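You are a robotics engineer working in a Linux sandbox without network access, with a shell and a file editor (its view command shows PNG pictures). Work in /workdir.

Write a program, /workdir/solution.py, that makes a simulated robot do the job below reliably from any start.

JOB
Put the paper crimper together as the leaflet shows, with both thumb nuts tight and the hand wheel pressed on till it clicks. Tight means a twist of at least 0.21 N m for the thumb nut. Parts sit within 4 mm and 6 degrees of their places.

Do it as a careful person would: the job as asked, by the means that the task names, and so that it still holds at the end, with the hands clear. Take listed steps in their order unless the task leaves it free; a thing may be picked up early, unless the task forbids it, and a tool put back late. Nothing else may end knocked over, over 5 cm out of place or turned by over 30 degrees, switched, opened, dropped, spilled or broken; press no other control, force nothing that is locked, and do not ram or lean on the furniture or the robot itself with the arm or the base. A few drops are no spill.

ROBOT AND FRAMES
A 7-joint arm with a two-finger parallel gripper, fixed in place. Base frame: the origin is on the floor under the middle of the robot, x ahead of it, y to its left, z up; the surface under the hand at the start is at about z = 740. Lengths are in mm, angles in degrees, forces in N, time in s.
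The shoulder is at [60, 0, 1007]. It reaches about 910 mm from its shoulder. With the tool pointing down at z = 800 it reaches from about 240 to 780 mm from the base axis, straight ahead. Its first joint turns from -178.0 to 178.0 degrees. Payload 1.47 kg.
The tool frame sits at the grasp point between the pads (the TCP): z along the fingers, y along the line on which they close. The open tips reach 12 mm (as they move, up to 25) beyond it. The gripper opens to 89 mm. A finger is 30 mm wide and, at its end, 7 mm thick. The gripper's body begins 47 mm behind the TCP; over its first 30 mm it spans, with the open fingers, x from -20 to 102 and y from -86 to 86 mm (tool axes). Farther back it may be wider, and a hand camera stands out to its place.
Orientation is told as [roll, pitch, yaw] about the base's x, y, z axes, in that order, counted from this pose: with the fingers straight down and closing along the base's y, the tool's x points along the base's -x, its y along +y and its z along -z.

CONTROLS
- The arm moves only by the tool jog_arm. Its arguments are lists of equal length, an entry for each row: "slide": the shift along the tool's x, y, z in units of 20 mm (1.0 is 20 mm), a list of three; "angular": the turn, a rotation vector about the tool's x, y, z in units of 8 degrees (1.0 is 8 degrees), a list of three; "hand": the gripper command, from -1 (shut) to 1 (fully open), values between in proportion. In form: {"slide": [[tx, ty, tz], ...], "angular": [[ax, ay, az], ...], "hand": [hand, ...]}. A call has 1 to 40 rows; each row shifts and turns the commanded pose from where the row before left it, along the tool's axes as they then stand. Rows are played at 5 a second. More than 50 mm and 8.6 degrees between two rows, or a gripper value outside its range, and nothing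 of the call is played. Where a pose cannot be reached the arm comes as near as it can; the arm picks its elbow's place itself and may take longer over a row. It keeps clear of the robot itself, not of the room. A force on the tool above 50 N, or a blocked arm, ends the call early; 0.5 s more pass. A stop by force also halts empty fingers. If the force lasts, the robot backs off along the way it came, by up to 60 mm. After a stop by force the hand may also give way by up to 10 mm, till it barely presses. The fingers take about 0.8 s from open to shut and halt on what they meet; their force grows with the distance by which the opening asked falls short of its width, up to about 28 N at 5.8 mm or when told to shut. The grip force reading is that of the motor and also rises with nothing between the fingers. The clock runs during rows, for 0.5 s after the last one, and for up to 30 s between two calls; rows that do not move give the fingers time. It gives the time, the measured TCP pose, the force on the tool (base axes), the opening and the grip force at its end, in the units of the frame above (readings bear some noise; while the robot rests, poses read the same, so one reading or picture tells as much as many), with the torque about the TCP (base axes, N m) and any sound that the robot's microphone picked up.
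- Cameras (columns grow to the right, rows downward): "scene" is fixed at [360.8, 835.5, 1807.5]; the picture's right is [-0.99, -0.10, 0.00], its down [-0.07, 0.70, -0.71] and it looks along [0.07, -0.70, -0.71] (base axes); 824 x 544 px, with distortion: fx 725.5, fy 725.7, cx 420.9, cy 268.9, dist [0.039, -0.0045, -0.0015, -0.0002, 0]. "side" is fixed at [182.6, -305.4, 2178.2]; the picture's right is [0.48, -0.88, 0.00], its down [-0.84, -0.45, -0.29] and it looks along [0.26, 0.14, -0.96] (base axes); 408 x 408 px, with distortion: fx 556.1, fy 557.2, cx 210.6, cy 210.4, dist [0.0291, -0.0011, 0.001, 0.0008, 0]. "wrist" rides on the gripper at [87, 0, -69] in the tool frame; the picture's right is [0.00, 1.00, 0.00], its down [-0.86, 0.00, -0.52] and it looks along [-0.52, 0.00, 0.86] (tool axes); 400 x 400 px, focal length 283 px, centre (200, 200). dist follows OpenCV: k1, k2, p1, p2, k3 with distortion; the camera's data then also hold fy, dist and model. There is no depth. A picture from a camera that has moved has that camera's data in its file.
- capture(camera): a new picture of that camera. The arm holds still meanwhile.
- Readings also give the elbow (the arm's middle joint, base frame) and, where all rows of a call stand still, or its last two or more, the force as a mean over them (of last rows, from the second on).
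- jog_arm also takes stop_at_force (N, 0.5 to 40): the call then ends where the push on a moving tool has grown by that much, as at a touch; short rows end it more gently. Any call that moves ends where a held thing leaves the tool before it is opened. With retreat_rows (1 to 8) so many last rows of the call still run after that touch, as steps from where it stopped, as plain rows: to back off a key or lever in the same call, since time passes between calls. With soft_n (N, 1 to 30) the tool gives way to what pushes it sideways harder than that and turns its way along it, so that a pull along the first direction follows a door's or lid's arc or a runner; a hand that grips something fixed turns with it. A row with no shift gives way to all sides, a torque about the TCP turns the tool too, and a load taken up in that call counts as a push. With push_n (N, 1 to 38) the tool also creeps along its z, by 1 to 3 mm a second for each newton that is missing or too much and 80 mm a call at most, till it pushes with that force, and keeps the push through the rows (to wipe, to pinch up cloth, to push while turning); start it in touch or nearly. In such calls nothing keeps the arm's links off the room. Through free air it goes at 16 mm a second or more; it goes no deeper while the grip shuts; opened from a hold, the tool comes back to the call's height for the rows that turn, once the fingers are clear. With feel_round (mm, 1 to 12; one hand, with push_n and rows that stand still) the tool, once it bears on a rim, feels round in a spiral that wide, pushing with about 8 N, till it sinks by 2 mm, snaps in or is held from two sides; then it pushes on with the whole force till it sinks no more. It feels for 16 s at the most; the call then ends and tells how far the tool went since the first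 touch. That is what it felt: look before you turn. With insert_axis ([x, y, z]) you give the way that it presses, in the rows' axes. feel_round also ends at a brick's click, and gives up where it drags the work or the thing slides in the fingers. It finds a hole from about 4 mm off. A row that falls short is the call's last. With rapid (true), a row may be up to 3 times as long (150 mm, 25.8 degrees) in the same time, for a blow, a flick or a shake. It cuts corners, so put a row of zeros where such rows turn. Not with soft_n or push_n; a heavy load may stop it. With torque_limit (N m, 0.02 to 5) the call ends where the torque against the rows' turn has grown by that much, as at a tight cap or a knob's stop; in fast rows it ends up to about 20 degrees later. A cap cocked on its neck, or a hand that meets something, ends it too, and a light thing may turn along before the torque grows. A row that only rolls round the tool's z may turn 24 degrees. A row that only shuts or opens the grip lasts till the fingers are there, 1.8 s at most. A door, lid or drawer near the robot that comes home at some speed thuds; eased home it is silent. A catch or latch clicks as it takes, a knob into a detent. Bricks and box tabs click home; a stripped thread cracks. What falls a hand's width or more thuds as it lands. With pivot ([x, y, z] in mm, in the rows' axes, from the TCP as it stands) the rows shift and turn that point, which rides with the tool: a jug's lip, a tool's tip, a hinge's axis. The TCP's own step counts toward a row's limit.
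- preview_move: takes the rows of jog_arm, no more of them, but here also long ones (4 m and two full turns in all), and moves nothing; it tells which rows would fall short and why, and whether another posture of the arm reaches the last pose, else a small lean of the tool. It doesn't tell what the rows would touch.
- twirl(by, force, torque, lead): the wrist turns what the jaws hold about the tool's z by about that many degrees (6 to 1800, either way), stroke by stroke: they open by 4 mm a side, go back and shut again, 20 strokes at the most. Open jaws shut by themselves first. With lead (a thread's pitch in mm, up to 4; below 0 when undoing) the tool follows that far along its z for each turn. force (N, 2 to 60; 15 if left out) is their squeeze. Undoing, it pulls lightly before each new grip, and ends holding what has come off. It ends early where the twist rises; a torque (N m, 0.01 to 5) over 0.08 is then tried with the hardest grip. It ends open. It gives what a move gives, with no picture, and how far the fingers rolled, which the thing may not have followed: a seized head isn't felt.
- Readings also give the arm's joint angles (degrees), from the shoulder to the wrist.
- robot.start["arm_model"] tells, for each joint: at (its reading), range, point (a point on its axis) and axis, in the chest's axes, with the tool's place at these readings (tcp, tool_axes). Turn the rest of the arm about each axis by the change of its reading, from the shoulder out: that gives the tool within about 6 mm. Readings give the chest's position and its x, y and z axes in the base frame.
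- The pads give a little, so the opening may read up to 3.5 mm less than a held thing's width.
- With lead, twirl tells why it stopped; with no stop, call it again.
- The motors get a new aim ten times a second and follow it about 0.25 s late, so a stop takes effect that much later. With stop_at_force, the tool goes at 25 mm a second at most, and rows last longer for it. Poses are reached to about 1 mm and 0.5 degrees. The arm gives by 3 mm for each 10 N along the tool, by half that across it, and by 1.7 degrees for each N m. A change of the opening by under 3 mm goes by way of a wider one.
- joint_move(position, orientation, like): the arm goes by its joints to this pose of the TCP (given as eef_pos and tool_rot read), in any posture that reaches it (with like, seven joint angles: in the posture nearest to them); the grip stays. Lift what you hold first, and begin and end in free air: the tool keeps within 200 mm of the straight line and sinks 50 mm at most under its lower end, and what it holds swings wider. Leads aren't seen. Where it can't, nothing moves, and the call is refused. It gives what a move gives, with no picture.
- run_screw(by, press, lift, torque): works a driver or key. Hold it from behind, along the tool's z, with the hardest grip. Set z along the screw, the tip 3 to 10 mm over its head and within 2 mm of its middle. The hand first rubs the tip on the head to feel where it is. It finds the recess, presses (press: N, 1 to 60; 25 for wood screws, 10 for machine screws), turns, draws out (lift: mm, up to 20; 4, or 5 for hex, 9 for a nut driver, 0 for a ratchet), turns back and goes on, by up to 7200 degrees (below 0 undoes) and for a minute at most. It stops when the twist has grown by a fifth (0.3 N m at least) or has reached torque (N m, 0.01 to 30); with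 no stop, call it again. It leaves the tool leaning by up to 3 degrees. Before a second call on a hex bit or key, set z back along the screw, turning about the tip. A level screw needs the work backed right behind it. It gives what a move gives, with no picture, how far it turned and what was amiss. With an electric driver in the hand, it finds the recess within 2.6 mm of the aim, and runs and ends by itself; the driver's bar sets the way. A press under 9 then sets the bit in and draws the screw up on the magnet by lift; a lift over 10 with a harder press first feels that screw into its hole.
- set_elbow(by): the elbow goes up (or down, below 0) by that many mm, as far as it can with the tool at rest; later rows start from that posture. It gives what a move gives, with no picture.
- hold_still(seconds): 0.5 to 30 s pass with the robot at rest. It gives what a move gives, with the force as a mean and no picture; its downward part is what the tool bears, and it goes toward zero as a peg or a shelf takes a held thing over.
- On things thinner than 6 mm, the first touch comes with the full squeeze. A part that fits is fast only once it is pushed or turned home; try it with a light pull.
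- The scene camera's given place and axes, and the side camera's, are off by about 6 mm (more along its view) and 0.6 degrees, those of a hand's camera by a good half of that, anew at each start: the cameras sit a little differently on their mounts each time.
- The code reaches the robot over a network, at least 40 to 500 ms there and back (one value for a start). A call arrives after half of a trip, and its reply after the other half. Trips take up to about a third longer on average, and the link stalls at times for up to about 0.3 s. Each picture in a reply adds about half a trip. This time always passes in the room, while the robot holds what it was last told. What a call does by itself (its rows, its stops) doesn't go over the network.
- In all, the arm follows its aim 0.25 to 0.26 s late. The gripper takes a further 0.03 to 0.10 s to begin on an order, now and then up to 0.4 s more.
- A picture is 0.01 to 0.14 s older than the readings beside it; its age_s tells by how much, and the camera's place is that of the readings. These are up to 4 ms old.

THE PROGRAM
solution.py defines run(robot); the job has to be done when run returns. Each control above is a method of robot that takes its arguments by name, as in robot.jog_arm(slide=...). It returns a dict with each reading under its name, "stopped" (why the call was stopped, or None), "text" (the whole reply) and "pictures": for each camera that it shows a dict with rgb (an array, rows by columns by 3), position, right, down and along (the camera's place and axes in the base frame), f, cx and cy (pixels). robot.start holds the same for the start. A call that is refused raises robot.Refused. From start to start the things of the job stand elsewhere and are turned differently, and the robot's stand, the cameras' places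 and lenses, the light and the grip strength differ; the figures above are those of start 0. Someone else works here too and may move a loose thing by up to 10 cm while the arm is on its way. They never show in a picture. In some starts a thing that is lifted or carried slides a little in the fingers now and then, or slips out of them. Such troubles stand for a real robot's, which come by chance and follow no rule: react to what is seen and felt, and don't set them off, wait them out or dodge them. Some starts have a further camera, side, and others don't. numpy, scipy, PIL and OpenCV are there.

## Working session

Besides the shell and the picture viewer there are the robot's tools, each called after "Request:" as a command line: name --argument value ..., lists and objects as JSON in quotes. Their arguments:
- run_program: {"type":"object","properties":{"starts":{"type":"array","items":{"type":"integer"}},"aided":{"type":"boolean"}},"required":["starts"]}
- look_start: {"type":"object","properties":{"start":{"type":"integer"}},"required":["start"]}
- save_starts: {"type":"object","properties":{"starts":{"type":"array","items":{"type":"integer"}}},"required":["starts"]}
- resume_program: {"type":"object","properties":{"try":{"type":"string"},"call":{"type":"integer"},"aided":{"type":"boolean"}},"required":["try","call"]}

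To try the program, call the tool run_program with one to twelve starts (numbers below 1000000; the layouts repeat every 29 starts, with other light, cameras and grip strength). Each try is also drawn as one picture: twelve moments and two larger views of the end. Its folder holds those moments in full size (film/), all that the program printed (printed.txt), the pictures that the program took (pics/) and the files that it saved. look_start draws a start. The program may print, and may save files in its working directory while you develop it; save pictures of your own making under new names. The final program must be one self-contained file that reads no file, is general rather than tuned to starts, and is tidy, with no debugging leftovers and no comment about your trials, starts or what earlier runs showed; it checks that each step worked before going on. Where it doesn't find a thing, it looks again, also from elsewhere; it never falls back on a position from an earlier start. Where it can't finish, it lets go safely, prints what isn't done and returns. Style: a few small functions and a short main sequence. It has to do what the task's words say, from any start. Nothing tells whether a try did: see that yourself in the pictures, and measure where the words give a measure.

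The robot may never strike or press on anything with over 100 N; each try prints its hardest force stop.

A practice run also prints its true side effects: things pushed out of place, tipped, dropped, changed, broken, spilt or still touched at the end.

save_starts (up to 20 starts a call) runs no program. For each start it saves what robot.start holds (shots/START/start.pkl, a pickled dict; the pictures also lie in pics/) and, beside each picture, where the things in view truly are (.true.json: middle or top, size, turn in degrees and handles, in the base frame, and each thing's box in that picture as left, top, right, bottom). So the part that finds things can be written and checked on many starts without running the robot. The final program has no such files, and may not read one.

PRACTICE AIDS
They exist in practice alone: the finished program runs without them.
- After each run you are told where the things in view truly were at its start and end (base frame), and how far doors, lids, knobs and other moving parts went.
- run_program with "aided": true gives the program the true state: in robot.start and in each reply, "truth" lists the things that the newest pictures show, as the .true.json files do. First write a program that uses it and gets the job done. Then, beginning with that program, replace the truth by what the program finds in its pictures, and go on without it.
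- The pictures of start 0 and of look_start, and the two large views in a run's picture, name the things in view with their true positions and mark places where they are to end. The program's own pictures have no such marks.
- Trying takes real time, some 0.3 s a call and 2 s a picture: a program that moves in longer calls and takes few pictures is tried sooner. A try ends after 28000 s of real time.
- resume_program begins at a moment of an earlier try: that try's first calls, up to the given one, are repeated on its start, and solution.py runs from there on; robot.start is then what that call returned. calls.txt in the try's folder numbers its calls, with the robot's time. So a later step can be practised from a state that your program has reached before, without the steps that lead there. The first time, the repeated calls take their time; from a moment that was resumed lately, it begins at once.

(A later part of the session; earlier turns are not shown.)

```bash
cd /workdir; ls -la src dev; cat src/10_geometry.py src/20_models.py
```

```text
dev:
total 76
drwxr-xr-x 2 agent agent  4096 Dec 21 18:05 .
drwxr-xr-x 9 agent agent  4096 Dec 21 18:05 ..
-rw-r--r-- 1 agent agent  1558 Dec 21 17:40 base0.py
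-rw-r--r-- 1 agent agent   268 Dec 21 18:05 build.py
-rw-r--r-- 1 agent agent  2006 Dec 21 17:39 cam.py
-rw-r--r-- 1 agent agent  4728 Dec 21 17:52 geom.py
-rw-r--r-- 1 agent agent  1790 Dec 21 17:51 m1.py
-rw-r--r-- 1 agent agent  2244 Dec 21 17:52 m2.py
-rw-r--r-- 1 agent agent  1354 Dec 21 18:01 m3.py
-rw-r--r-- 1 agent agent   857 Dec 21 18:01 m4.py
-rw-r--r-- 1 agent agent  3000 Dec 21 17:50 measure.py
-rw-r--r-- 1 agent agent 24448 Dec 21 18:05 sol.py
-rw-r--r-- 1 agent agent   848 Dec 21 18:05 t1.py

src:
total 40
drwxr-xr-x 2 agent agent  4096 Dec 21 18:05 .
drwxr-xr-x 9 agent agent  4096 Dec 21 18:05 ..
-rw-r--r-- 1 agent agent  5288 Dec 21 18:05 10_geometry.py
-rw-r--r-- 1 agent agent  4613 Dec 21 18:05 20_models.py
-rw-r--r-- 1 agent agent 14549 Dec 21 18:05 30_vision.py
"""Puts the paper crimper together, step by step as its leaflet shows.

Things are found by fitting their outlines to pictures of the hand camera.
A pose is a 4 x 4 matrix in the base frame; lengths are in mm, angles in degrees.
"""
from dataclasses import dataclass, field
from itertools import product

import cv2
import numpy as np
from scipy.spatial import ConvexHull
from scipy.spatial.transform import Rotation

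inv, norm = np.linalg.inv, np.linalg.norm


class Unfinished(Exception):
    """The job cannot be carried on."""


# ---------------------------------------------------------------- poses

def pose(position=(0, 0, 0), rotation=np.eye(3)):
    T = np.eye(4)
    T[:3, :3], T[:3, 3] = rotation, position
    return T


def shift(x=0, y=0, z=0):
    return pose((x, y, z))


def turn(x=0, y=0, z=0):
    return pose(rotation=Rotation.from_rotvec([x, y, z], degrees=True).as_matrix())


def twist(v):
    return shift(*v[:3]) @ turn(*v[3:])


def untwist(T):
    return np.r_[T[:3, 3], Rotation.from_matrix(T[:3, :3]).as_rotvec(degrees=True)]


def apply(T, points):
    return np.asarray(points, float) @ T[:3, :3].T + T[:3, 3]


def heading(T):
    return np.degrees(np.arctan2(T[1, 0], T[0, 0]))


# ---------------------------------------------------------------- shapes

def box(x0, x1, y0, y1, z0, z1):
    return np.array(list(product((x0, x1), (y0, y1), (z0, z1))), float)


def prism(outline, start, end, axis):
    return np.array([np.insert(np.array(p, float), axis, t) for t in (start, end) for p in outline])


def polygon(radius, corners, centre=(0, 0)):
    a = (np.arange(corners) + .5) * 2 * np.pi / corners
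    return centre + radius * np.c_[np.cos(a), np.sin(a)]


def edge_samples(solid, spacing):
    """Rows of point, tangent and the two face normals along the edges of a convex solid."""
    hull = ConvexHull(solid)
    for face, side in product(range(len(hull.simplices)), range(3)):
        other = hull.neighbors[face, side]
        a, b = hull.equations[face, :3], hull.equations[other, :3]
        if other > face and a @ b < .9999:
            p, q = solid[np.delete(hull.simplices[face], side)]
            count = max(1, round(norm(q - p) / spacing))
            for t in (np.arange(count) + .5) / count:
                yield p + t * (q - p), (q - p) / norm(q - p), a, b


def ring_samples(centre, radius, normal):
    """The same rows round the mouth of a hole in a face."""
    normal = np.array(normal, float)
    for c, s in polygon(1, 16):
        out = c * np.roll(normal, 1) + s * np.roll(normal, 2)
        yield centre + radius * out, np.cross(normal, out), normal, normal


class Shape:
    """A union of convex solids; with a spacing, it also knows the edges that pictures show."""

    def __init__(self, solids, spacing=None, holes=()):
        self.solids = solids
        self.corners = np.vstack(solids)
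        self.low, self.high = self.corners.min(0), self.corners.max(0)
        self.middle = (self.low + self.high) / 2
        self.faces = [np.unique(ConvexHull(s).equations.round(5), axis=0) for s in solids]
        if spacing:
            self.add_edges(spacing, holes)
            grid = np.array(list(product(*np.linspace(self.low, self.high, 9)[1:-1].T)))
            self.core = grid[self.distance(grid) < 0]

    def add_edges(self, spacing, holes):
        edges = np.array([row for s in self.solids for row in edge_samples(s, spacing)])
        point, tangent, a, b = edges.transpose(1, 0, 2)
        solid = sum((self.distance(point + .1 * (c * a + s * np.cross(tangent, a))) < 0) * 1
                    for c, s in polygon(1, 16))
        sharp = (a * b).sum(1) < .8
        real = np.where(sharp, (solid != 8) & (solid < 15), solid < 10)
        rings = np.array([row for hole in holes for row in ring_samples(*hole)]).reshape(-1, 4, 3)
        self.edges = np.vstack([edges[real], rings])
        self.sharp = np.r_[sharp[real], np.ones(len(rings), bool)]

    def distance(self, points):
        """A lower bound of each point's distance from the shape, below 0 inside."""
        return np.min([(points @ f[:, :3].T + f[:, 3]).max(1) for f in self.faces], axis=0)

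    def hides(self, points, eye, margin=-.05):
        """Which of the points the shape, grown by the margin, hides from the eye."""
        hidden = np.zeros(len(points), bool)
        for f in self.faces:
            rate = (eye - points) @ f[:, :3].T + 1e-9
            cross = (margin - points @ f[:, :3].T - f[:, 3]) / rate
            hidden |= np.where(rate > 0, cross, 1).min(1) > np.where(rate < 0, cross, 0).max(1) + 3e-4
        return hidden

    def seen_from(self, eye):
        """Points and tangents of the edges that the eye sees, and which of them are outline."""
        point, tangent, a, b = self.edges.transpose(1, 0, 2)
        front_a, front_b = (((eye - point) * n).sum(1) > 0 for n in (a, b))
        seen = np.flatnonzero(np.where(self.sharp, front_a | front_b, front_a ^ front_b))
        seen = seen[~self.hides(point[seen], eye)]
        return point[seen], tangent[seen], (front_a ^ front_b)[seen]


@dataclass(eq=False)
class Thing:
    shape: Shape
    pose: np.ndarray
    kind: object = None
    score: float = 0

    @property
    def middle(self):
        return apply(self.pose, self.shape.middle)


# ---------------------------------------------------------------- the kit
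# A part's origin is under its middle, and the fingers close along its y.
# The frame's origin is on the table; the paper runs along its x, the rollers lie along its y.

SIDES = (1, -1)
UP = (0, 0, 1)
STUDS = [(-21, 50), (21, -50)]


def frame_shape():
    solids, screws = [box(-69.7, 69.7, -74.6, 74.6, 0, 10.2)], []
    for s, t in product(SIDES, SIDES):
        post = [(t * 10.2, 10.2), (t * 29.8, 10.2), (t * 29.8, 86.9), (t * 12, 86.9), (t * 10.2, 84.5)]
        solids += [prism(post, s * 44.3, s * 55.8, 1), prism(polygon(2.8, 12, (s * 43, t * 13)), 44, 52.6, 2)]
        screws.append(((t * 59, s * 65, 12.2), 3.7, UP))
    for s, stud in zip(SIDES, STUDS):
        solids += [box(-10.2, 10.2, s * 44.3, s * 55.8, 10.2, 18), box(s * 35.3, s * 50.7, -20.6, 20.6, 10.2, 44),
                   prism(polygon(3, 12, stud), 86.9, 107, 2)]
    return Shape(solids, 3, screws)


def block_shape():
    solids = [box(-4.4, 4.4, -9.1, 9.1, 0, 18.5)]
    for s in SIDES:
        solids.append(prism([(s * 4.4, 0), (s * 9.4, 0), (s * 9.4, 28), (s * 6.5, 28), (s * 4.4, 24.7)], -9.1, 9.1, 1))
        solids += [box(s * 9.4, s * 13.95, t * 6.8, t * 9.1, 0, 28) for t in SIDES]
    return Shape(solids, 1.3)


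def roller_shape(long_end):
    body, shaft = polygon(13.9, 24, (0, 14)), polygon(4, 16, (0, 14))
    return Shape([prism(body, -39, 39, 0), prism(shaft, -long_end, 61.5, 0)], 2)


def guide_shape():
    lips = [box(-22, 22, s * 24.3, s * 27.8, 0, 16) for s in SIDES]
    return Shape([box(-22, 22, -24.3, 24.3, 0, 8.1)] + lips, 2, [((0, s * 13, 8.1), 3.4, UP) for s in SIDES])


def bridge_shape():
    tabs = [box(s * 45, s * 55, -8.8, 8.8, 0, 12) for s in SIDES]
    return Shape([box(-60, 60, -29.1, 29.1, 12, 20)] + tabs, 2.5, [((y, -x, 20), 3.35, UP) for x, y in STUDS])


def nut_shape():
    return Shape([prism(polygon(13.8, 24), 0, 15, 2)], 2, [((0, 0, 15), 3.4, UP), ((0, 0, 0), 3.4, (0, 0, -1))])


def wheel_shape():
    """Its hole is in the face toward -x."""
    return Shape([prism(polygon(19.3, 8, (0, 18)), -12.7, 12.7, 0)], 1.5)


@dataclass(eq=False)
class Kind:
    name: str
    shape: Shape
    colour: str
    count: int
    symmetry: int           # it looks the same when turned by this much about its z
    width: float            # between the pads
    tip: float              # height of the finger tips over its underside, when held
    raised: float = 0       # height of its underside over the table, as it is laid out
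    rests: list = field(default_factory=list)   # other ways in which it can lie


BLOCK = Kind("bearing block", block_shape(), "brass", 4, 180, 18, 14)
DRIVE = Kind("drive roller", roller_shape(82), "red", 1, 360, 27, 6, raised=7)
ROLLER = Kind("top roller", roller_shape(61.5), "cream", 1, 180, 27, 6, raised=7)
GUIDE = Kind("paper guide", guide_shape(), "grey", 2, 180, 56, 2.5)
BRIDGE = Kind("bridge plate", bridge_shape(), "green", 1, 180, 58, 8)
NUT = Kind("thumb nut", nut_shape(), "black", 2, 15, 27.5, 2.5)
WHEEL = Kind("hand wheel", wheel_shape(), "red", 1, 180, 36, 7)
KINDS = [DRIVE, ROLLER, BRIDGE, WHEEL, BLOCK, NUT, GUIDE]

FRAME = frame_shape()
LEAFLET = Shape([prism([(0, 0), (149, 266), (200, 0)], -210, 210, 1)], 8)
ROLLER_REST = Shape([box(-62, 62, -52, 52, 0, 24)])


# ---------------------------------------------------------------- the hand

FULLY_OPEN = 88.9
FINGERS_DOWN = turn(y=180)
CAMERA_MOUNT = pose((86.8, 0, -69), Rotation.from_euler("xz", [-31.15, 90], degrees=True).as_matrix())


def tip_reach(opening):
    """How far the finger tips stand beyond the TCP; they swing on links 55 mm long."""
    return np.sqrt(55 ** 2 - (opening / 2 - 9) ** 2) - 30


def finger_tips(opening):
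    y, z = opening / 2, tip_reach(opening)
    return ([box(-15, 15, s * y, s * (y + 2), z - 33, z - 1) for s in SIDES]
            + [box(-16, 16, s * (y + 2), s * (y + 7), z - 34, z) for s in SIDES])


def finger_links(opening):
    y, z = opening / 2, tip_reach(opening)
    return [part for s in SIDES for part in (box(-8, 8, s * (y + 7), s * (y + 12), z - 40, z - 14),
                                             box(-17, 17, s * (y + 3), s * (y + 20), z - 56, z - 37),
                                             box(-17, 17, s * (y + 3), s * (y + 40), z - 72, z - 50))]


def hand_body(opening):
    y = max(opening / 2 + 42, 60)
    return [box(-20, 20, -y, y, -77, -47), box(-38, 38, -55, 55, -150, -77), box(-68, -38, -30, 30, -135, -77),
            box(68, 104, -18, 18, -88, -47), box(38, 80, -9, 9, -135, -80), box(-45, 45, -45, 45, -290, -150)]
```

```bash
cd /workdir; cat src/30_vision.py; cat dev/t1.py dev/cam.py dev/build.py
```

```text
# ---------------------------------------------------------------- pictures

def colour_masks(rgb):
    """Which pixels have each of the kit's colours, with the table taken as grey."""
    image = cv2.GaussianBlur(rgb.astype(np.float32) + 1, (0, 0), .7)
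    light = image.mean(2)
    tint = np.median((image / light[..., None])[(light > 60) & (light < 235)], axis=0)
    r, g, b = (image / tint).transpose(2, 0, 1)
    spread = 1 - np.minimum(np.minimum(r, g), b) / np.maximum(np.maximum(r, g), b)
    around = cv2.blur(cv2.morphologyEx(light, cv2.MORPH_CLOSE, np.ones((85, 85))), (31, 31))
    black = (light < .58 * np.minimum(around, np.median(light) * 1.1)) & (spread < .35)
    return {"green": (g > 1.05 * r) & (g > 1.08 * b) & (r > .9 * b),
            "brass": (b < .68 * r) & (g - b > .58 * (r - b)) & (g < 1.02 * r),
            "red": (g < .68 * r) & (np.abs(g - b) < .13 * r),
            "cream": (b < .96 * r) & (b > .65 * r) & (g > .93 * r) & (g < 1.03 * r),
            "grey": (spread < .18) & (b > .95 * r),
            "black": black}


class View:
    """A picture of the hand camera, with the tool's pose and what may hide things in it."""

    def __init__(self, picture, tool, mount, opening, screens=()):
        self.tool, self.mount, self.opening = tool, mount, opening
        self.focal, self.centre = picture["f"], np.array([picture["cx"], picture["cy"]])
        self.screens = [Thing(Shape(finger_tips(opening) + finger_links(opening)), tool), *screens]
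        self.rgb = np.asarray(picture["rgb"])
        self.size = np.array(self.rgb.shape[1::-1])
        r, g, b = (self.rgb.astype(np.float32) * 180 / max(np.median(self.rgb), 60)).transpose(2, 0, 1)
        self.image = cv2.GaussianBlur(np.dstack([(r + g + b) / 3, r - g, b - (r + g) / 2]), (0, 0), .5)
        self.colours = colour_masks(self.rgb)

    @property
    def camera(self):
        return self.tool @ self.mount

    def pixels(self, points):
        seen = apply(inv(self.camera), points)
        return seen[:, :2] / np.maximum(seen[:, 2:], 1) * self.focal + self.centre

    def on_level(self, pixels, z):
        rays = np.c_[(np.atleast_2d(pixels) - self.centre) / self.focal, np.ones(np.size(pixels) // 2)]
        rays = rays @ self.camera[:3, :3].T
        return self.camera[:3, 3] + rays * (z - self.camera[2, 3]) / np.minimum(rays[:, 2:], -1e-3)

    def shows(self, points, screened=True):
        """Which of the points lie in the picture, with nothing known before them."""
        uv = self.pixels(points)
        shown = (uv > 2).all(1) & (uv < self.size - 3).all(1)
        for screen in self.screens if screened else ():
            back = inv(screen.pose)
            shown &= ~screen.shape.hides(apply(back, points), apply(back, self.camera[:3, 3]), .4)
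        return shown

    def edges(self, shape, T, screened=True):
        """Points, pixels, normals in the picture and weights of the edges that a shape would show."""
        point, tangent, outline = shape.seen_from(apply(inv(T), self.camera[:3, 3]))
        point, ahead = apply(T, point), apply(T, point + .1 * tangent)
        uv = self.pixels(point)
        along = self.pixels(ahead) - uv
        length = norm(along, axis=1)
        keep = self.shows(point, screened) & (length > .01)
        normal = along[keep, ::-1] * (-1, 1) / length[keep, None]
        weight = length[keep] / length.max() * np.where(outline[keep], 1, .5)
        return point[keep], uv[keep], normal, weight

    def nearest_edge(self, uv, normal, reach):
        """How far along each normal the picture has an edge, and how clear that is (0 to 1)."""
        steps = np.arange(-reach - 1, reach + 1.01, .5)
        profile = 0
        for aside in (-1, 0, 1):
            at = (uv + aside * normal[:, ::-1] * (-1, 1))[:, None] + steps[:, None] * normal[:, None]
            profile += cv2.remap(self.image, at.astype(np.float32), None, cv2.INTER_CUBIC,
                                 borderMode=cv2.BORDER_REPLICATE) / 3
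        slope = norm(profile[:, 2:] - profile[:, :-2], axis=2)
        before, here, after, steps = slope[:, :-2], slope[:, 1:-1], slope[:, 2:], steps[2:-2]
        merit = (here >= before) * (here > after) * (here > 2) * np.sqrt(here) * np.exp(-1.4 * (steps / reach) ** 2)
        best = np.arange(len(uv)), merit.argmax(1)
        fine = .25 * (before - after)[best] / np.minimum((before - 2 * here + after)[best], -1e-6)
        found = merit[best] > 0
        return found * (steps[best[1]] + fine), found * np.minimum(here[best] / 10, 1)

    def silhouette(self, thing, grow=0):
        mask = np.zeros(self.rgb.shape[:2], np.uint8)
        for solid in thing.shape.solids:
            uv = self.pixels(apply(thing.pose, solid)).clip(-5000, 5000)
            cv2.fillConvexPoly(mask, cv2.convexHull(uv.round().astype(np.int32)), 1)
        return cv2.dilate(mask, np.ones((2 * grow + 1,) * 2)) > 0

    def share(self, colour, points):
        """The share of the points in sight that have the colour."""
        u, v = self.pixels(points[self.shows(points)]).round().astype(int).T
        return self.colours[colour][v, u].mean() if len(u) else 0


# ---------------------------------------------------------------- fitting shapes to pictures

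ON_TABLE = np.array([20, 20, 1e-3, 1e-3, 1e-3, 30])     # how far a pose may be off, along and about its axes


def edge_misses(view, shape, T, reach):
    """A shape's edge points, by how many pixels the picture's edges miss them, the weights of the
    misses, and how each changes as its point moves."""
    point, uv, normal, weight = view.edges(shape, T)
    if not len(point):
        return point, weight, weight, point
    miss, clarity = view.nearest_edge(uv, normal, reach)
    seen = apply(inv(view.camera), point)
    rate = np.c_[normal, -(normal * seen[:, :2]).sum(1) / seen[:, 2]] * view.focal / seen[:, 2:]
    return point, miss, weight * clarity, rate @ view.camera[:3, :3].T


def sensitivity(point, rate, axes):
    """How the misses change as the points shift along and turn about the given axes."""
    rate = rate @ axes[:3, :3]
    return np.c_[rate, np.radians(np.cross(apply(inv(axes), point), rate))]


def robust_step(rows, miss, weight, reach, moved, spread):
    """The step that best removes the misses, where strays count little and a prior holds it back."""
    step, prior = np.zeros(len(spread)), 1 / spread ** 2
    for _ in range(6):
        w = weight / (1 + ((miss - rows @ step) / (.25 * reach)) ** 2)
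        step = np.linalg.solve(rows.T @ (rows * w[:, None]) + np.diag(prior), rows.T @ (w * miss) - prior * moved)
    return step


def fit(views, shape, T, spread=ON_TABLE, axes=None, reaches=(4, 3, 2, 1.5, 1.5)):
    """Moves the pose T till the shape's edges lie on those of the views."""
    axes = pose(apply(T, shape.middle)) if axes is None else axes
    moved = np.zeros(6)
    for reach in reaches:
        now = axes @ twist(moved) @ inv(axes) @ T
        point, miss, weight, rate = map(np.concatenate, zip(*(edge_misses(v, shape, now, reach) for v in views)))
        moved += robust_step(sensitivity(point, rate, axes @ twist(moved)), miss, weight, reach, moved, spread)
    return axes @ twist(moved) @ inv(axes) @ T


def support(view, shape, T):
    """The share of a shape's edges in sight that the picture bears out."""
    _, uv, normal, weight = view.edges(shape, T)
    if len(uv) < 20:
        return 0
    miss, clarity = view.nearest_edge(uv, normal, 2)
    return np.average(clarity * np.exp(-(miss / .9) ** 2), weights=weight)


def likeness(view, kind, T):
    """How well a part at this pose explains the picture, from 0 to 1."""
    return support(view, kind.shape, T) * min(1, view.share(kind.colour, apply(T, kind.shape.core)) / .7)


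def calibrate(views, frame):
    """Fits the camera's mount and the frame's pose together, to the frame and the fingers as seen."""
    mount, moved = views[0].mount, np.zeros(12)
    spread = np.array([5, 5, 8, .6, .6, .6, 30, 30, 5, .01, .01, 10])
    fingers = [Shape(finger_tips(view.opening), 1) for view in views]
    for reach in (10, 8, 6, 4, 3, 2, 2, 1.5, 1.5):
        here, found = frame @ twist(moved[6:]), []
        for view, tips in zip(views, fingers):
            view.mount = mount @ twist(moved[:6])
            point, miss, weight, rate = edge_misses(view, FRAME, here, reach)
            found.append((np.c_[-sensitivity(point, rate, view.camera), sensitivity(point, rate, here)], miss, weight))
            screens, view.screens = view.screens, [Thing(Shape(finger_links(view.opening)), view.tool)]
            point, miss, weight, rate = edge_misses(view, tips, view.tool, reach)
            found.append((np.c_[-sensitivity(point, rate, view.camera), np.zeros((len(miss), 6))], miss, .3 * weight))
            view.screens = screens
        moved += robust_step(*map(np.concatenate, zip(*found)), reach, moved, spread)
    return mount @ twist(moved[:6]), frame @ twist(moved[6:])


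# ---------------------------------------------------------------- searching pictures

def edge_maps(view):
    """For eight directions, how clear an edge of that direction lies at or beside each pixel."""
    dx, dy = (cv2.Sobel(view.image, cv2.CV_32F, *order) / 8 for order in ((1, 0), (0, 1)))
    xx, yy, xy = (dx * dx).sum(2), (dy * dy).sum(2), (dx * dy).sum(2)
    slope, angle = np.sqrt(xx + yy), np.arctan2(2 * xy, xx - yy) / 2
    clarity = slope ** 2 / (slope ** 2 + 25)
    return [cv2.blur(clarity * np.cos(angle - k * np.pi / 8) ** 10, (2, 2)) for k in range(8)]


def search(view, maps, shape, poses, radius, colour=None, keep=3):
    """Slides the shape's edges at each of the poses over the picture; gives the best placings."""
    layers = np.stack([*maps, view.colours[colour] if colour else maps[0] * 0]).astype(np.float32)
    layers = np.pad(layers, ((0, 0), (radius, radius), (radius, radius)))
    windows = np.lib.stride_tricks.sliding_window_view(layers, (2 * radius + 1,) * 2, axis=(1, 2))
    found = []
    for T in poses:
        _, uv, normal, weight = view.edges(shape, T, screened=False)
        core = apply(T, shape.core[::3])
        core = view.pixels(core[view.shows(core, screened=False)]).round().astype(int)
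        if len(uv) < 20:
            continue
        some = slice(None, None, 1 + len(uv) // 200)
        u, v = uv[some].round().astype(int).T
        direction = (np.arctan2(normal[some, 1], normal[some, 0]) * 8 / np.pi).round().astype(int) % 8
        merit = np.tensordot(weight[some] / weight[some].sum(), windows[direction, v, u], 1)
        merit += .4 * windows[8, core[:, 1], core[:, 0]].sum(0) / max(len(core), 1)
        middle = apply(T, shape.middle)
        offset = np.array(np.unravel_index(merit.argmax(), merit.shape))[::-1] - radius
        moved = view.on_level(view.pixels([middle]) + offset, middle[2])[0]
        found.append((merit.max(), pose(moved - middle) @ T))
    return [T for _, T in sorted(found, key=lambda item: -item[0])[:keep]]


def lying_at(kind, xy, table, yaw, rest=None):
    """The pose of a part with its middle over xy: as it is laid out, or resting in another way."""
    T = turn(z=yaw) @ (np.eye(4) if rest is None else rest)
    lowest = apply(T, kind.shape.corners)[:, 2].min() - (kind.raised if rest is None else 0)
    return pose([*(xy - apply(T, kind.shape.middle)[:2]), table - lowest]) @ T


def best_part(view, maps, kind, xy, table, radius, fallen=False):
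    """The part of this kind that best explains the picture within radius (mm) of xy."""
    pixels = int(radius * view.focal / norm(view.camera[:3, 3] - [*xy, table])) + 1
    options = []
    for rest in [None] + (kind.rests if fallen else []):
        yaws = np.arange(0, kind.symmetry if rest is None else 360, 6 if kind.shape.high[0] > 40 else 10)
        poses = [lying_at(kind, xy, table, yaw, rest) for yaw in yaws]
        options += [fit([view], kind.shape, T, reaches=(3, 2, 1.5, 1.5))
                    for T in search(view, maps, kind.shape, poses, pixels, kind.colour)]
    parts = [Thing(kind.shape, T, kind, likeness(view, kind, T)) for T in options]
    return max(parts, key=lambda part: part.score, default=None)


def find_parts(view, kinds, table, free, fallen=False):
    """All likely parts of these kinds among the free pixels of a view."""
    maps, found = edge_maps(view), []
    scale = view.focal / (view.camera[2, 3] - table)
    for kind in kinds:
        size = np.sort((kind.shape.high - kind.shape.low)[:2])[0] * scale
        cue = view.colours[kind.colour].astype(np.float32) if kind.colour != "grey" else 2 * np.max(maps, axis=0)
        left = free.copy()
        for _ in range(kind.count + 5):
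            dense = cv2.GaussianBlur(cue * left, (0, 0), .45 * size)
            v, u = np.unravel_index((dense * left).argmax(), dense.shape)
            if dense[v, u] < .15:
                break
            xy = view.on_level((u, v), table + kind.raised + kind.shape.middle[2])[0, :2]
            part = best_part(view, maps, kind, xy, table, 6 + .6 * kind.shape.high[0], fallen)
            left &= cv2.circle(np.ones(left.shape, np.uint8), (int(u), int(v)), int(.6 * size), 0, -1) > 0
            if part and part.score > .3:
                part.score *= view.shows(apply(part.pose, kind.shape.core)).mean()
                left &= ~view.silhouette(part, 3)
                found.append(part)
                if part.score > .5:
                    free = free & ~view.silhouette(part, 3)
    return found


def find_frame(view, table):
    """The frame stands where a picture from above is greenest in the size of its plate."""
    maps, size = edge_maps(view), int(140 * view.focal / (view.camera[2, 3] - table))
    dense = cv2.blur(view.colours["green"].astype(np.float32), (size, size), borderType=cv2.BORDER_CONSTANT)
    v, u = np.unravel_index(dense.argmax(), dense.shape)
    middle = pose(view.on_level((u, v), table)[0])
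    poses = search(view, maps, FRAME, [middle @ turn(z=yaw) for yaw in range(-45, 46, 3)], size // 2, "green")
    frames = [fit([view], FRAME, T) for T in poses]
    return max(frames, key=lambda T: support(view, FRAME, T), default=None)


def find_leaflet(views, frame):
    """The leaflet stands behind the frame and faces the robot."""
    poses = [shift(170, y) @ pose(frame[:3, 3]) @ turn(z=yaw) for y in (-60, 0, 60) for yaw in range(-24, 25, 2)]
    options = [fit(views, LEAFLET, T) for view in views for T in search(view, edge_maps(view), LEAFLET, poses, 45)]
    return max(options, key=lambda T: sum(support(view, LEAFLET, T) for view in views))


import time; t=time.time()
from sol import *
print('import',time.time()-t)
import cam; np.set_printoptions(suppress=True,precision=2,linewidth=200)
print(CAMERA_MOUNT)
def mk(c,w=88.9,mount=CAMERA_MOUNT,d=(0,0,0)):
    u,_,vt=np.linalg.svd(np.array([c['right'],c['down'],c['along']]).T)
    return View(c,pose(c['position']-d,u@vt)@inv(CAMERA_MOUNT),mount,w)
if __name__=='__main__':
    cs=[cam.load(f'/workdir/runs/005_start0/pics/{n:03d}_wrist.png') for n in [65,70,75,80,84,89,94,99,103,108]]
    for sel in ([0,1,2,3,4,5,6,7,8,9],[0,1,3,7],[1,4,9],[0,3,7]):
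        vs=[mk(cs[i],d=(.75,0,-.3)) for i in sel]; t=time.time()
        F=find_frame(vs[0],740); print(untwist(F),support(vs[0],FRAME,F),time.time()-t)
        m,F=calibrate(vs,F); print(untwist(inv(CAMERA_MOUNT)@m),untwist(F),[round(support(v,FRAME,F),2) for v in vs],time.time()-t)
import json,pickle,glob,numpy as np,cv2
from PIL import Image
def load(path):
    c=json.load(open(path.replace('.png','.json')))
    c={k:(np.array(v,float) if isinstance(v,list) else v) for k,v in c.items()}
    c['rgb']=np.array(Image.open(path).convert('RGB')); return c
def axes(c): return np.array([c['right'],c['down'],c['along']],float)
def K(c): return np.array([[c['f'],0,c['cx']],[0,c.get('fy',c['f']),c['cy']],[0,0,1.]])
def D(c): return np.array(c.get('dist',np.zeros(5)),float)
def project(c,P):
    P=np.asarray(P,float).reshape(-1,3); q=(P-c['position'])@axes(c).T
    return cv2.projectPoints(q,np.zeros(3),np.zeros(3),K(c),D(c))[0].reshape(-1,2)
def rays(c,uv):
    n=cv2.undistortPoints(np.asarray(uv,float).reshape(-1,1,2),K(c),D(c)).reshape(-1,2)
    return np.c_[n,np.ones(len(n))]@axes(c)
def onz(c,uv,z):
    d=rays(c,uv); return c['position']+d*((z-c['position'][2])/d[:,2])[:,None]
def tri(cs,uvs):
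    A=np.zeros((3,3));b=np.zeros(3)
    for c,uv in zip(cs,uvs):
        d=rays(c,uv)[0]; d/=np.linalg.norm(d); M=np.eye(3)-np.outer(d,d); A+=M; b+=M@c['position']
    return np.linalg.solve(A,b)
def truth(i):
    T={}
    for f in glob.glob(f'/workdir/shots/{i}/pics/*.true.json'):
        for t in json.load(open(f))['things']: T[(t['name'],tuple(t['centre']))]=t
    return list(T.values())
def sheet(paths,out,cols=4,scale=1.0,label=True):
    ims=[np.array(Image.open(p).convert('RGB')) if isinstance(p,str) else p for p in paths]
    ims=[cv2.resize(i,None,fx=scale,fy=scale,interpolation=cv2.INTER_CUBIC if scale>1 else cv2.INTER_AREA) for i in ims]
    h=max(i.shape[0] for i in ims); w=max(i.shape[1] for i in ims)
    W=np.zeros((h*((len(ims)+cols-1)//cols),w*cols,3),np.uint8)
    for j,i in enumerate(ims):
        i=i.copy()
        if label: cv2.putText(i,paths[j].split('/')[-1][:-4] if isinstance(paths[j],str) else str(j),(3,14),0,0.5,(255,0,255),1)
        W[(j//cols)*h:(j//cols)*h+i.shape[0],(j%cols)*w:(j%cols)*w+i.shape[1]]=i
    Image.fromarray(W).save(out)
import glob,sys
s=''.join(open(f).read() for f in sorted(glob.glob('/workdir/src/*.py'))).rstrip('\n')+'\n'
open('/workdir/dev/sol.py','w').write(s)
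for extra in sys.argv[1:]: s+='\n\n'+open(f'/workdir/dev/{extra}.py').read()
open('/workdir/solution.py','w').write(s)
```

```bash
cd /workdir; sed -i 's|r, g, b = (self.rgb.astype(np.float32) \* 180 / max(np.median(self.rgb), 60)).transpose(2, 0, 1)|r, g, b = np.float32(self.rgb * (180 / max(np.median(self.rgb), 60))).transpose(2, 0, 1)|' src/30_vision.py; python dev/build.py; cd dev; python t1.py; ls ../runs/005_start0/pics | head -80 | tr '\n' ' '
```

```text
import 0.7571308612823486
[[  0.    -0.86  -0.52  86.8 ]
 [  1.     0.     0.     0.  ]
 [  0.    -0.52   0.86 -69.  ]
 [  0.     0.     0.     1.  ]]
[617.43 -62.71 740.    -0.     0.     0.33] 0.37733668468312415 1.3242905139923096
[ 0.15  0.19 -6.82 -0.16 -0.36  0.54] [618.16 -59.87 739.47   0.    -0.    -0.12] [np.float64(0.72), np.float64(0.72), np.float64(0.66), np.float64(0.72), np.float64(0.77), np.float64(0.75), np.float64(0.72), np.float64(0.77), np.float64(0.71), np.float64(0.79)] 3.3999311923980713
[617.43 -62.71 740.    -0.     0.     0.33] 0.37733668468312415 1.26566743850708
[-0.41  0.19 -6.76 -0.14 -0.19  0.28] [618.27 -59.97 739.34  -0.    -0.     0.18] [np.float64(0.77), np.float64(0.75), np.float64(0.77), np.float64(0.8)] 2.085980176925659
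[616.7  -61.94 740.    -0.     0.     0.  ] 0.3715555920623898 0.931020975112915
[-0.07 -2.13 -2.46  0.07 -0.3   0.43] [618.36 -59.82 734.05  -0.    -0.     0.08] [np.float64(0.66), np.float64(0.75), np.float64(0.76)] 1.550438404083252
[617.43 -62.71 740.    -0.     0.     0.33] 0.37733668468312415 0.8895895481109619
[-0.42  0.15 -6.74 -0.15 -0.19  0.26] [618.26 -59.98 739.42  -0.    -0.     0.18] [np.float64(0.77), np.float64(0.77), np.float64(0.8)] 1.4944117069244385
000_scene.json 000_scene.png 000_side.json 000_side.png 000_wrist.json 000_wrist.png 046_wrist.json 046_wrist.png 048_wrist.json 048_wrist.png 050_wrist.json 050_wrist.png 051_scene.json 051_scene.png 053_wrist.json 053_wrist.png 055_wrist.json 055_wrist.png 056_scene.json 056_scene.png 058_wrist.json 058_wrist.png 060_wrist.json 060_wrist.png 061_scene.json 061_scene.png 065_wrist.json 065_wrist.png 070_wrist.json 070_wrist.png 075_wrist.json 075_wrist.png 080_wrist.json 080_wrist.png 084_wrist.json 084_wrist.png 089_wrist.json 089_wrist.png 094_wrist.json 094_wrist.png 099_wrist.json 099_wrist.png 103_wrist.json 103_wrist.png 108_wrist.json 108_wrist.png 113_wrist.json 113_wrist.png 118_wrist.json 118_wrist.png 123_wrist.json 123_wrist.png 128_wrist.json 128_wrist.png 132_wrist.json 132_wrist.png 137_wrist.json 137_wrist.png 142_wrist.json 142_wrist.png 147_wrist.json 147_wrist.png 151_wrist.json 151_wrist.png 156_wrist.json 156_wrist.png 161_wrist.json 161_wrist.png 165_wrist.json 165_wrist.png 170_wrist.json 170_wrist.png 175_wrist.json 175_wrist.png 179_wrist.json 179_wrist.png 184_wrist.json 184_wrist.png 
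```

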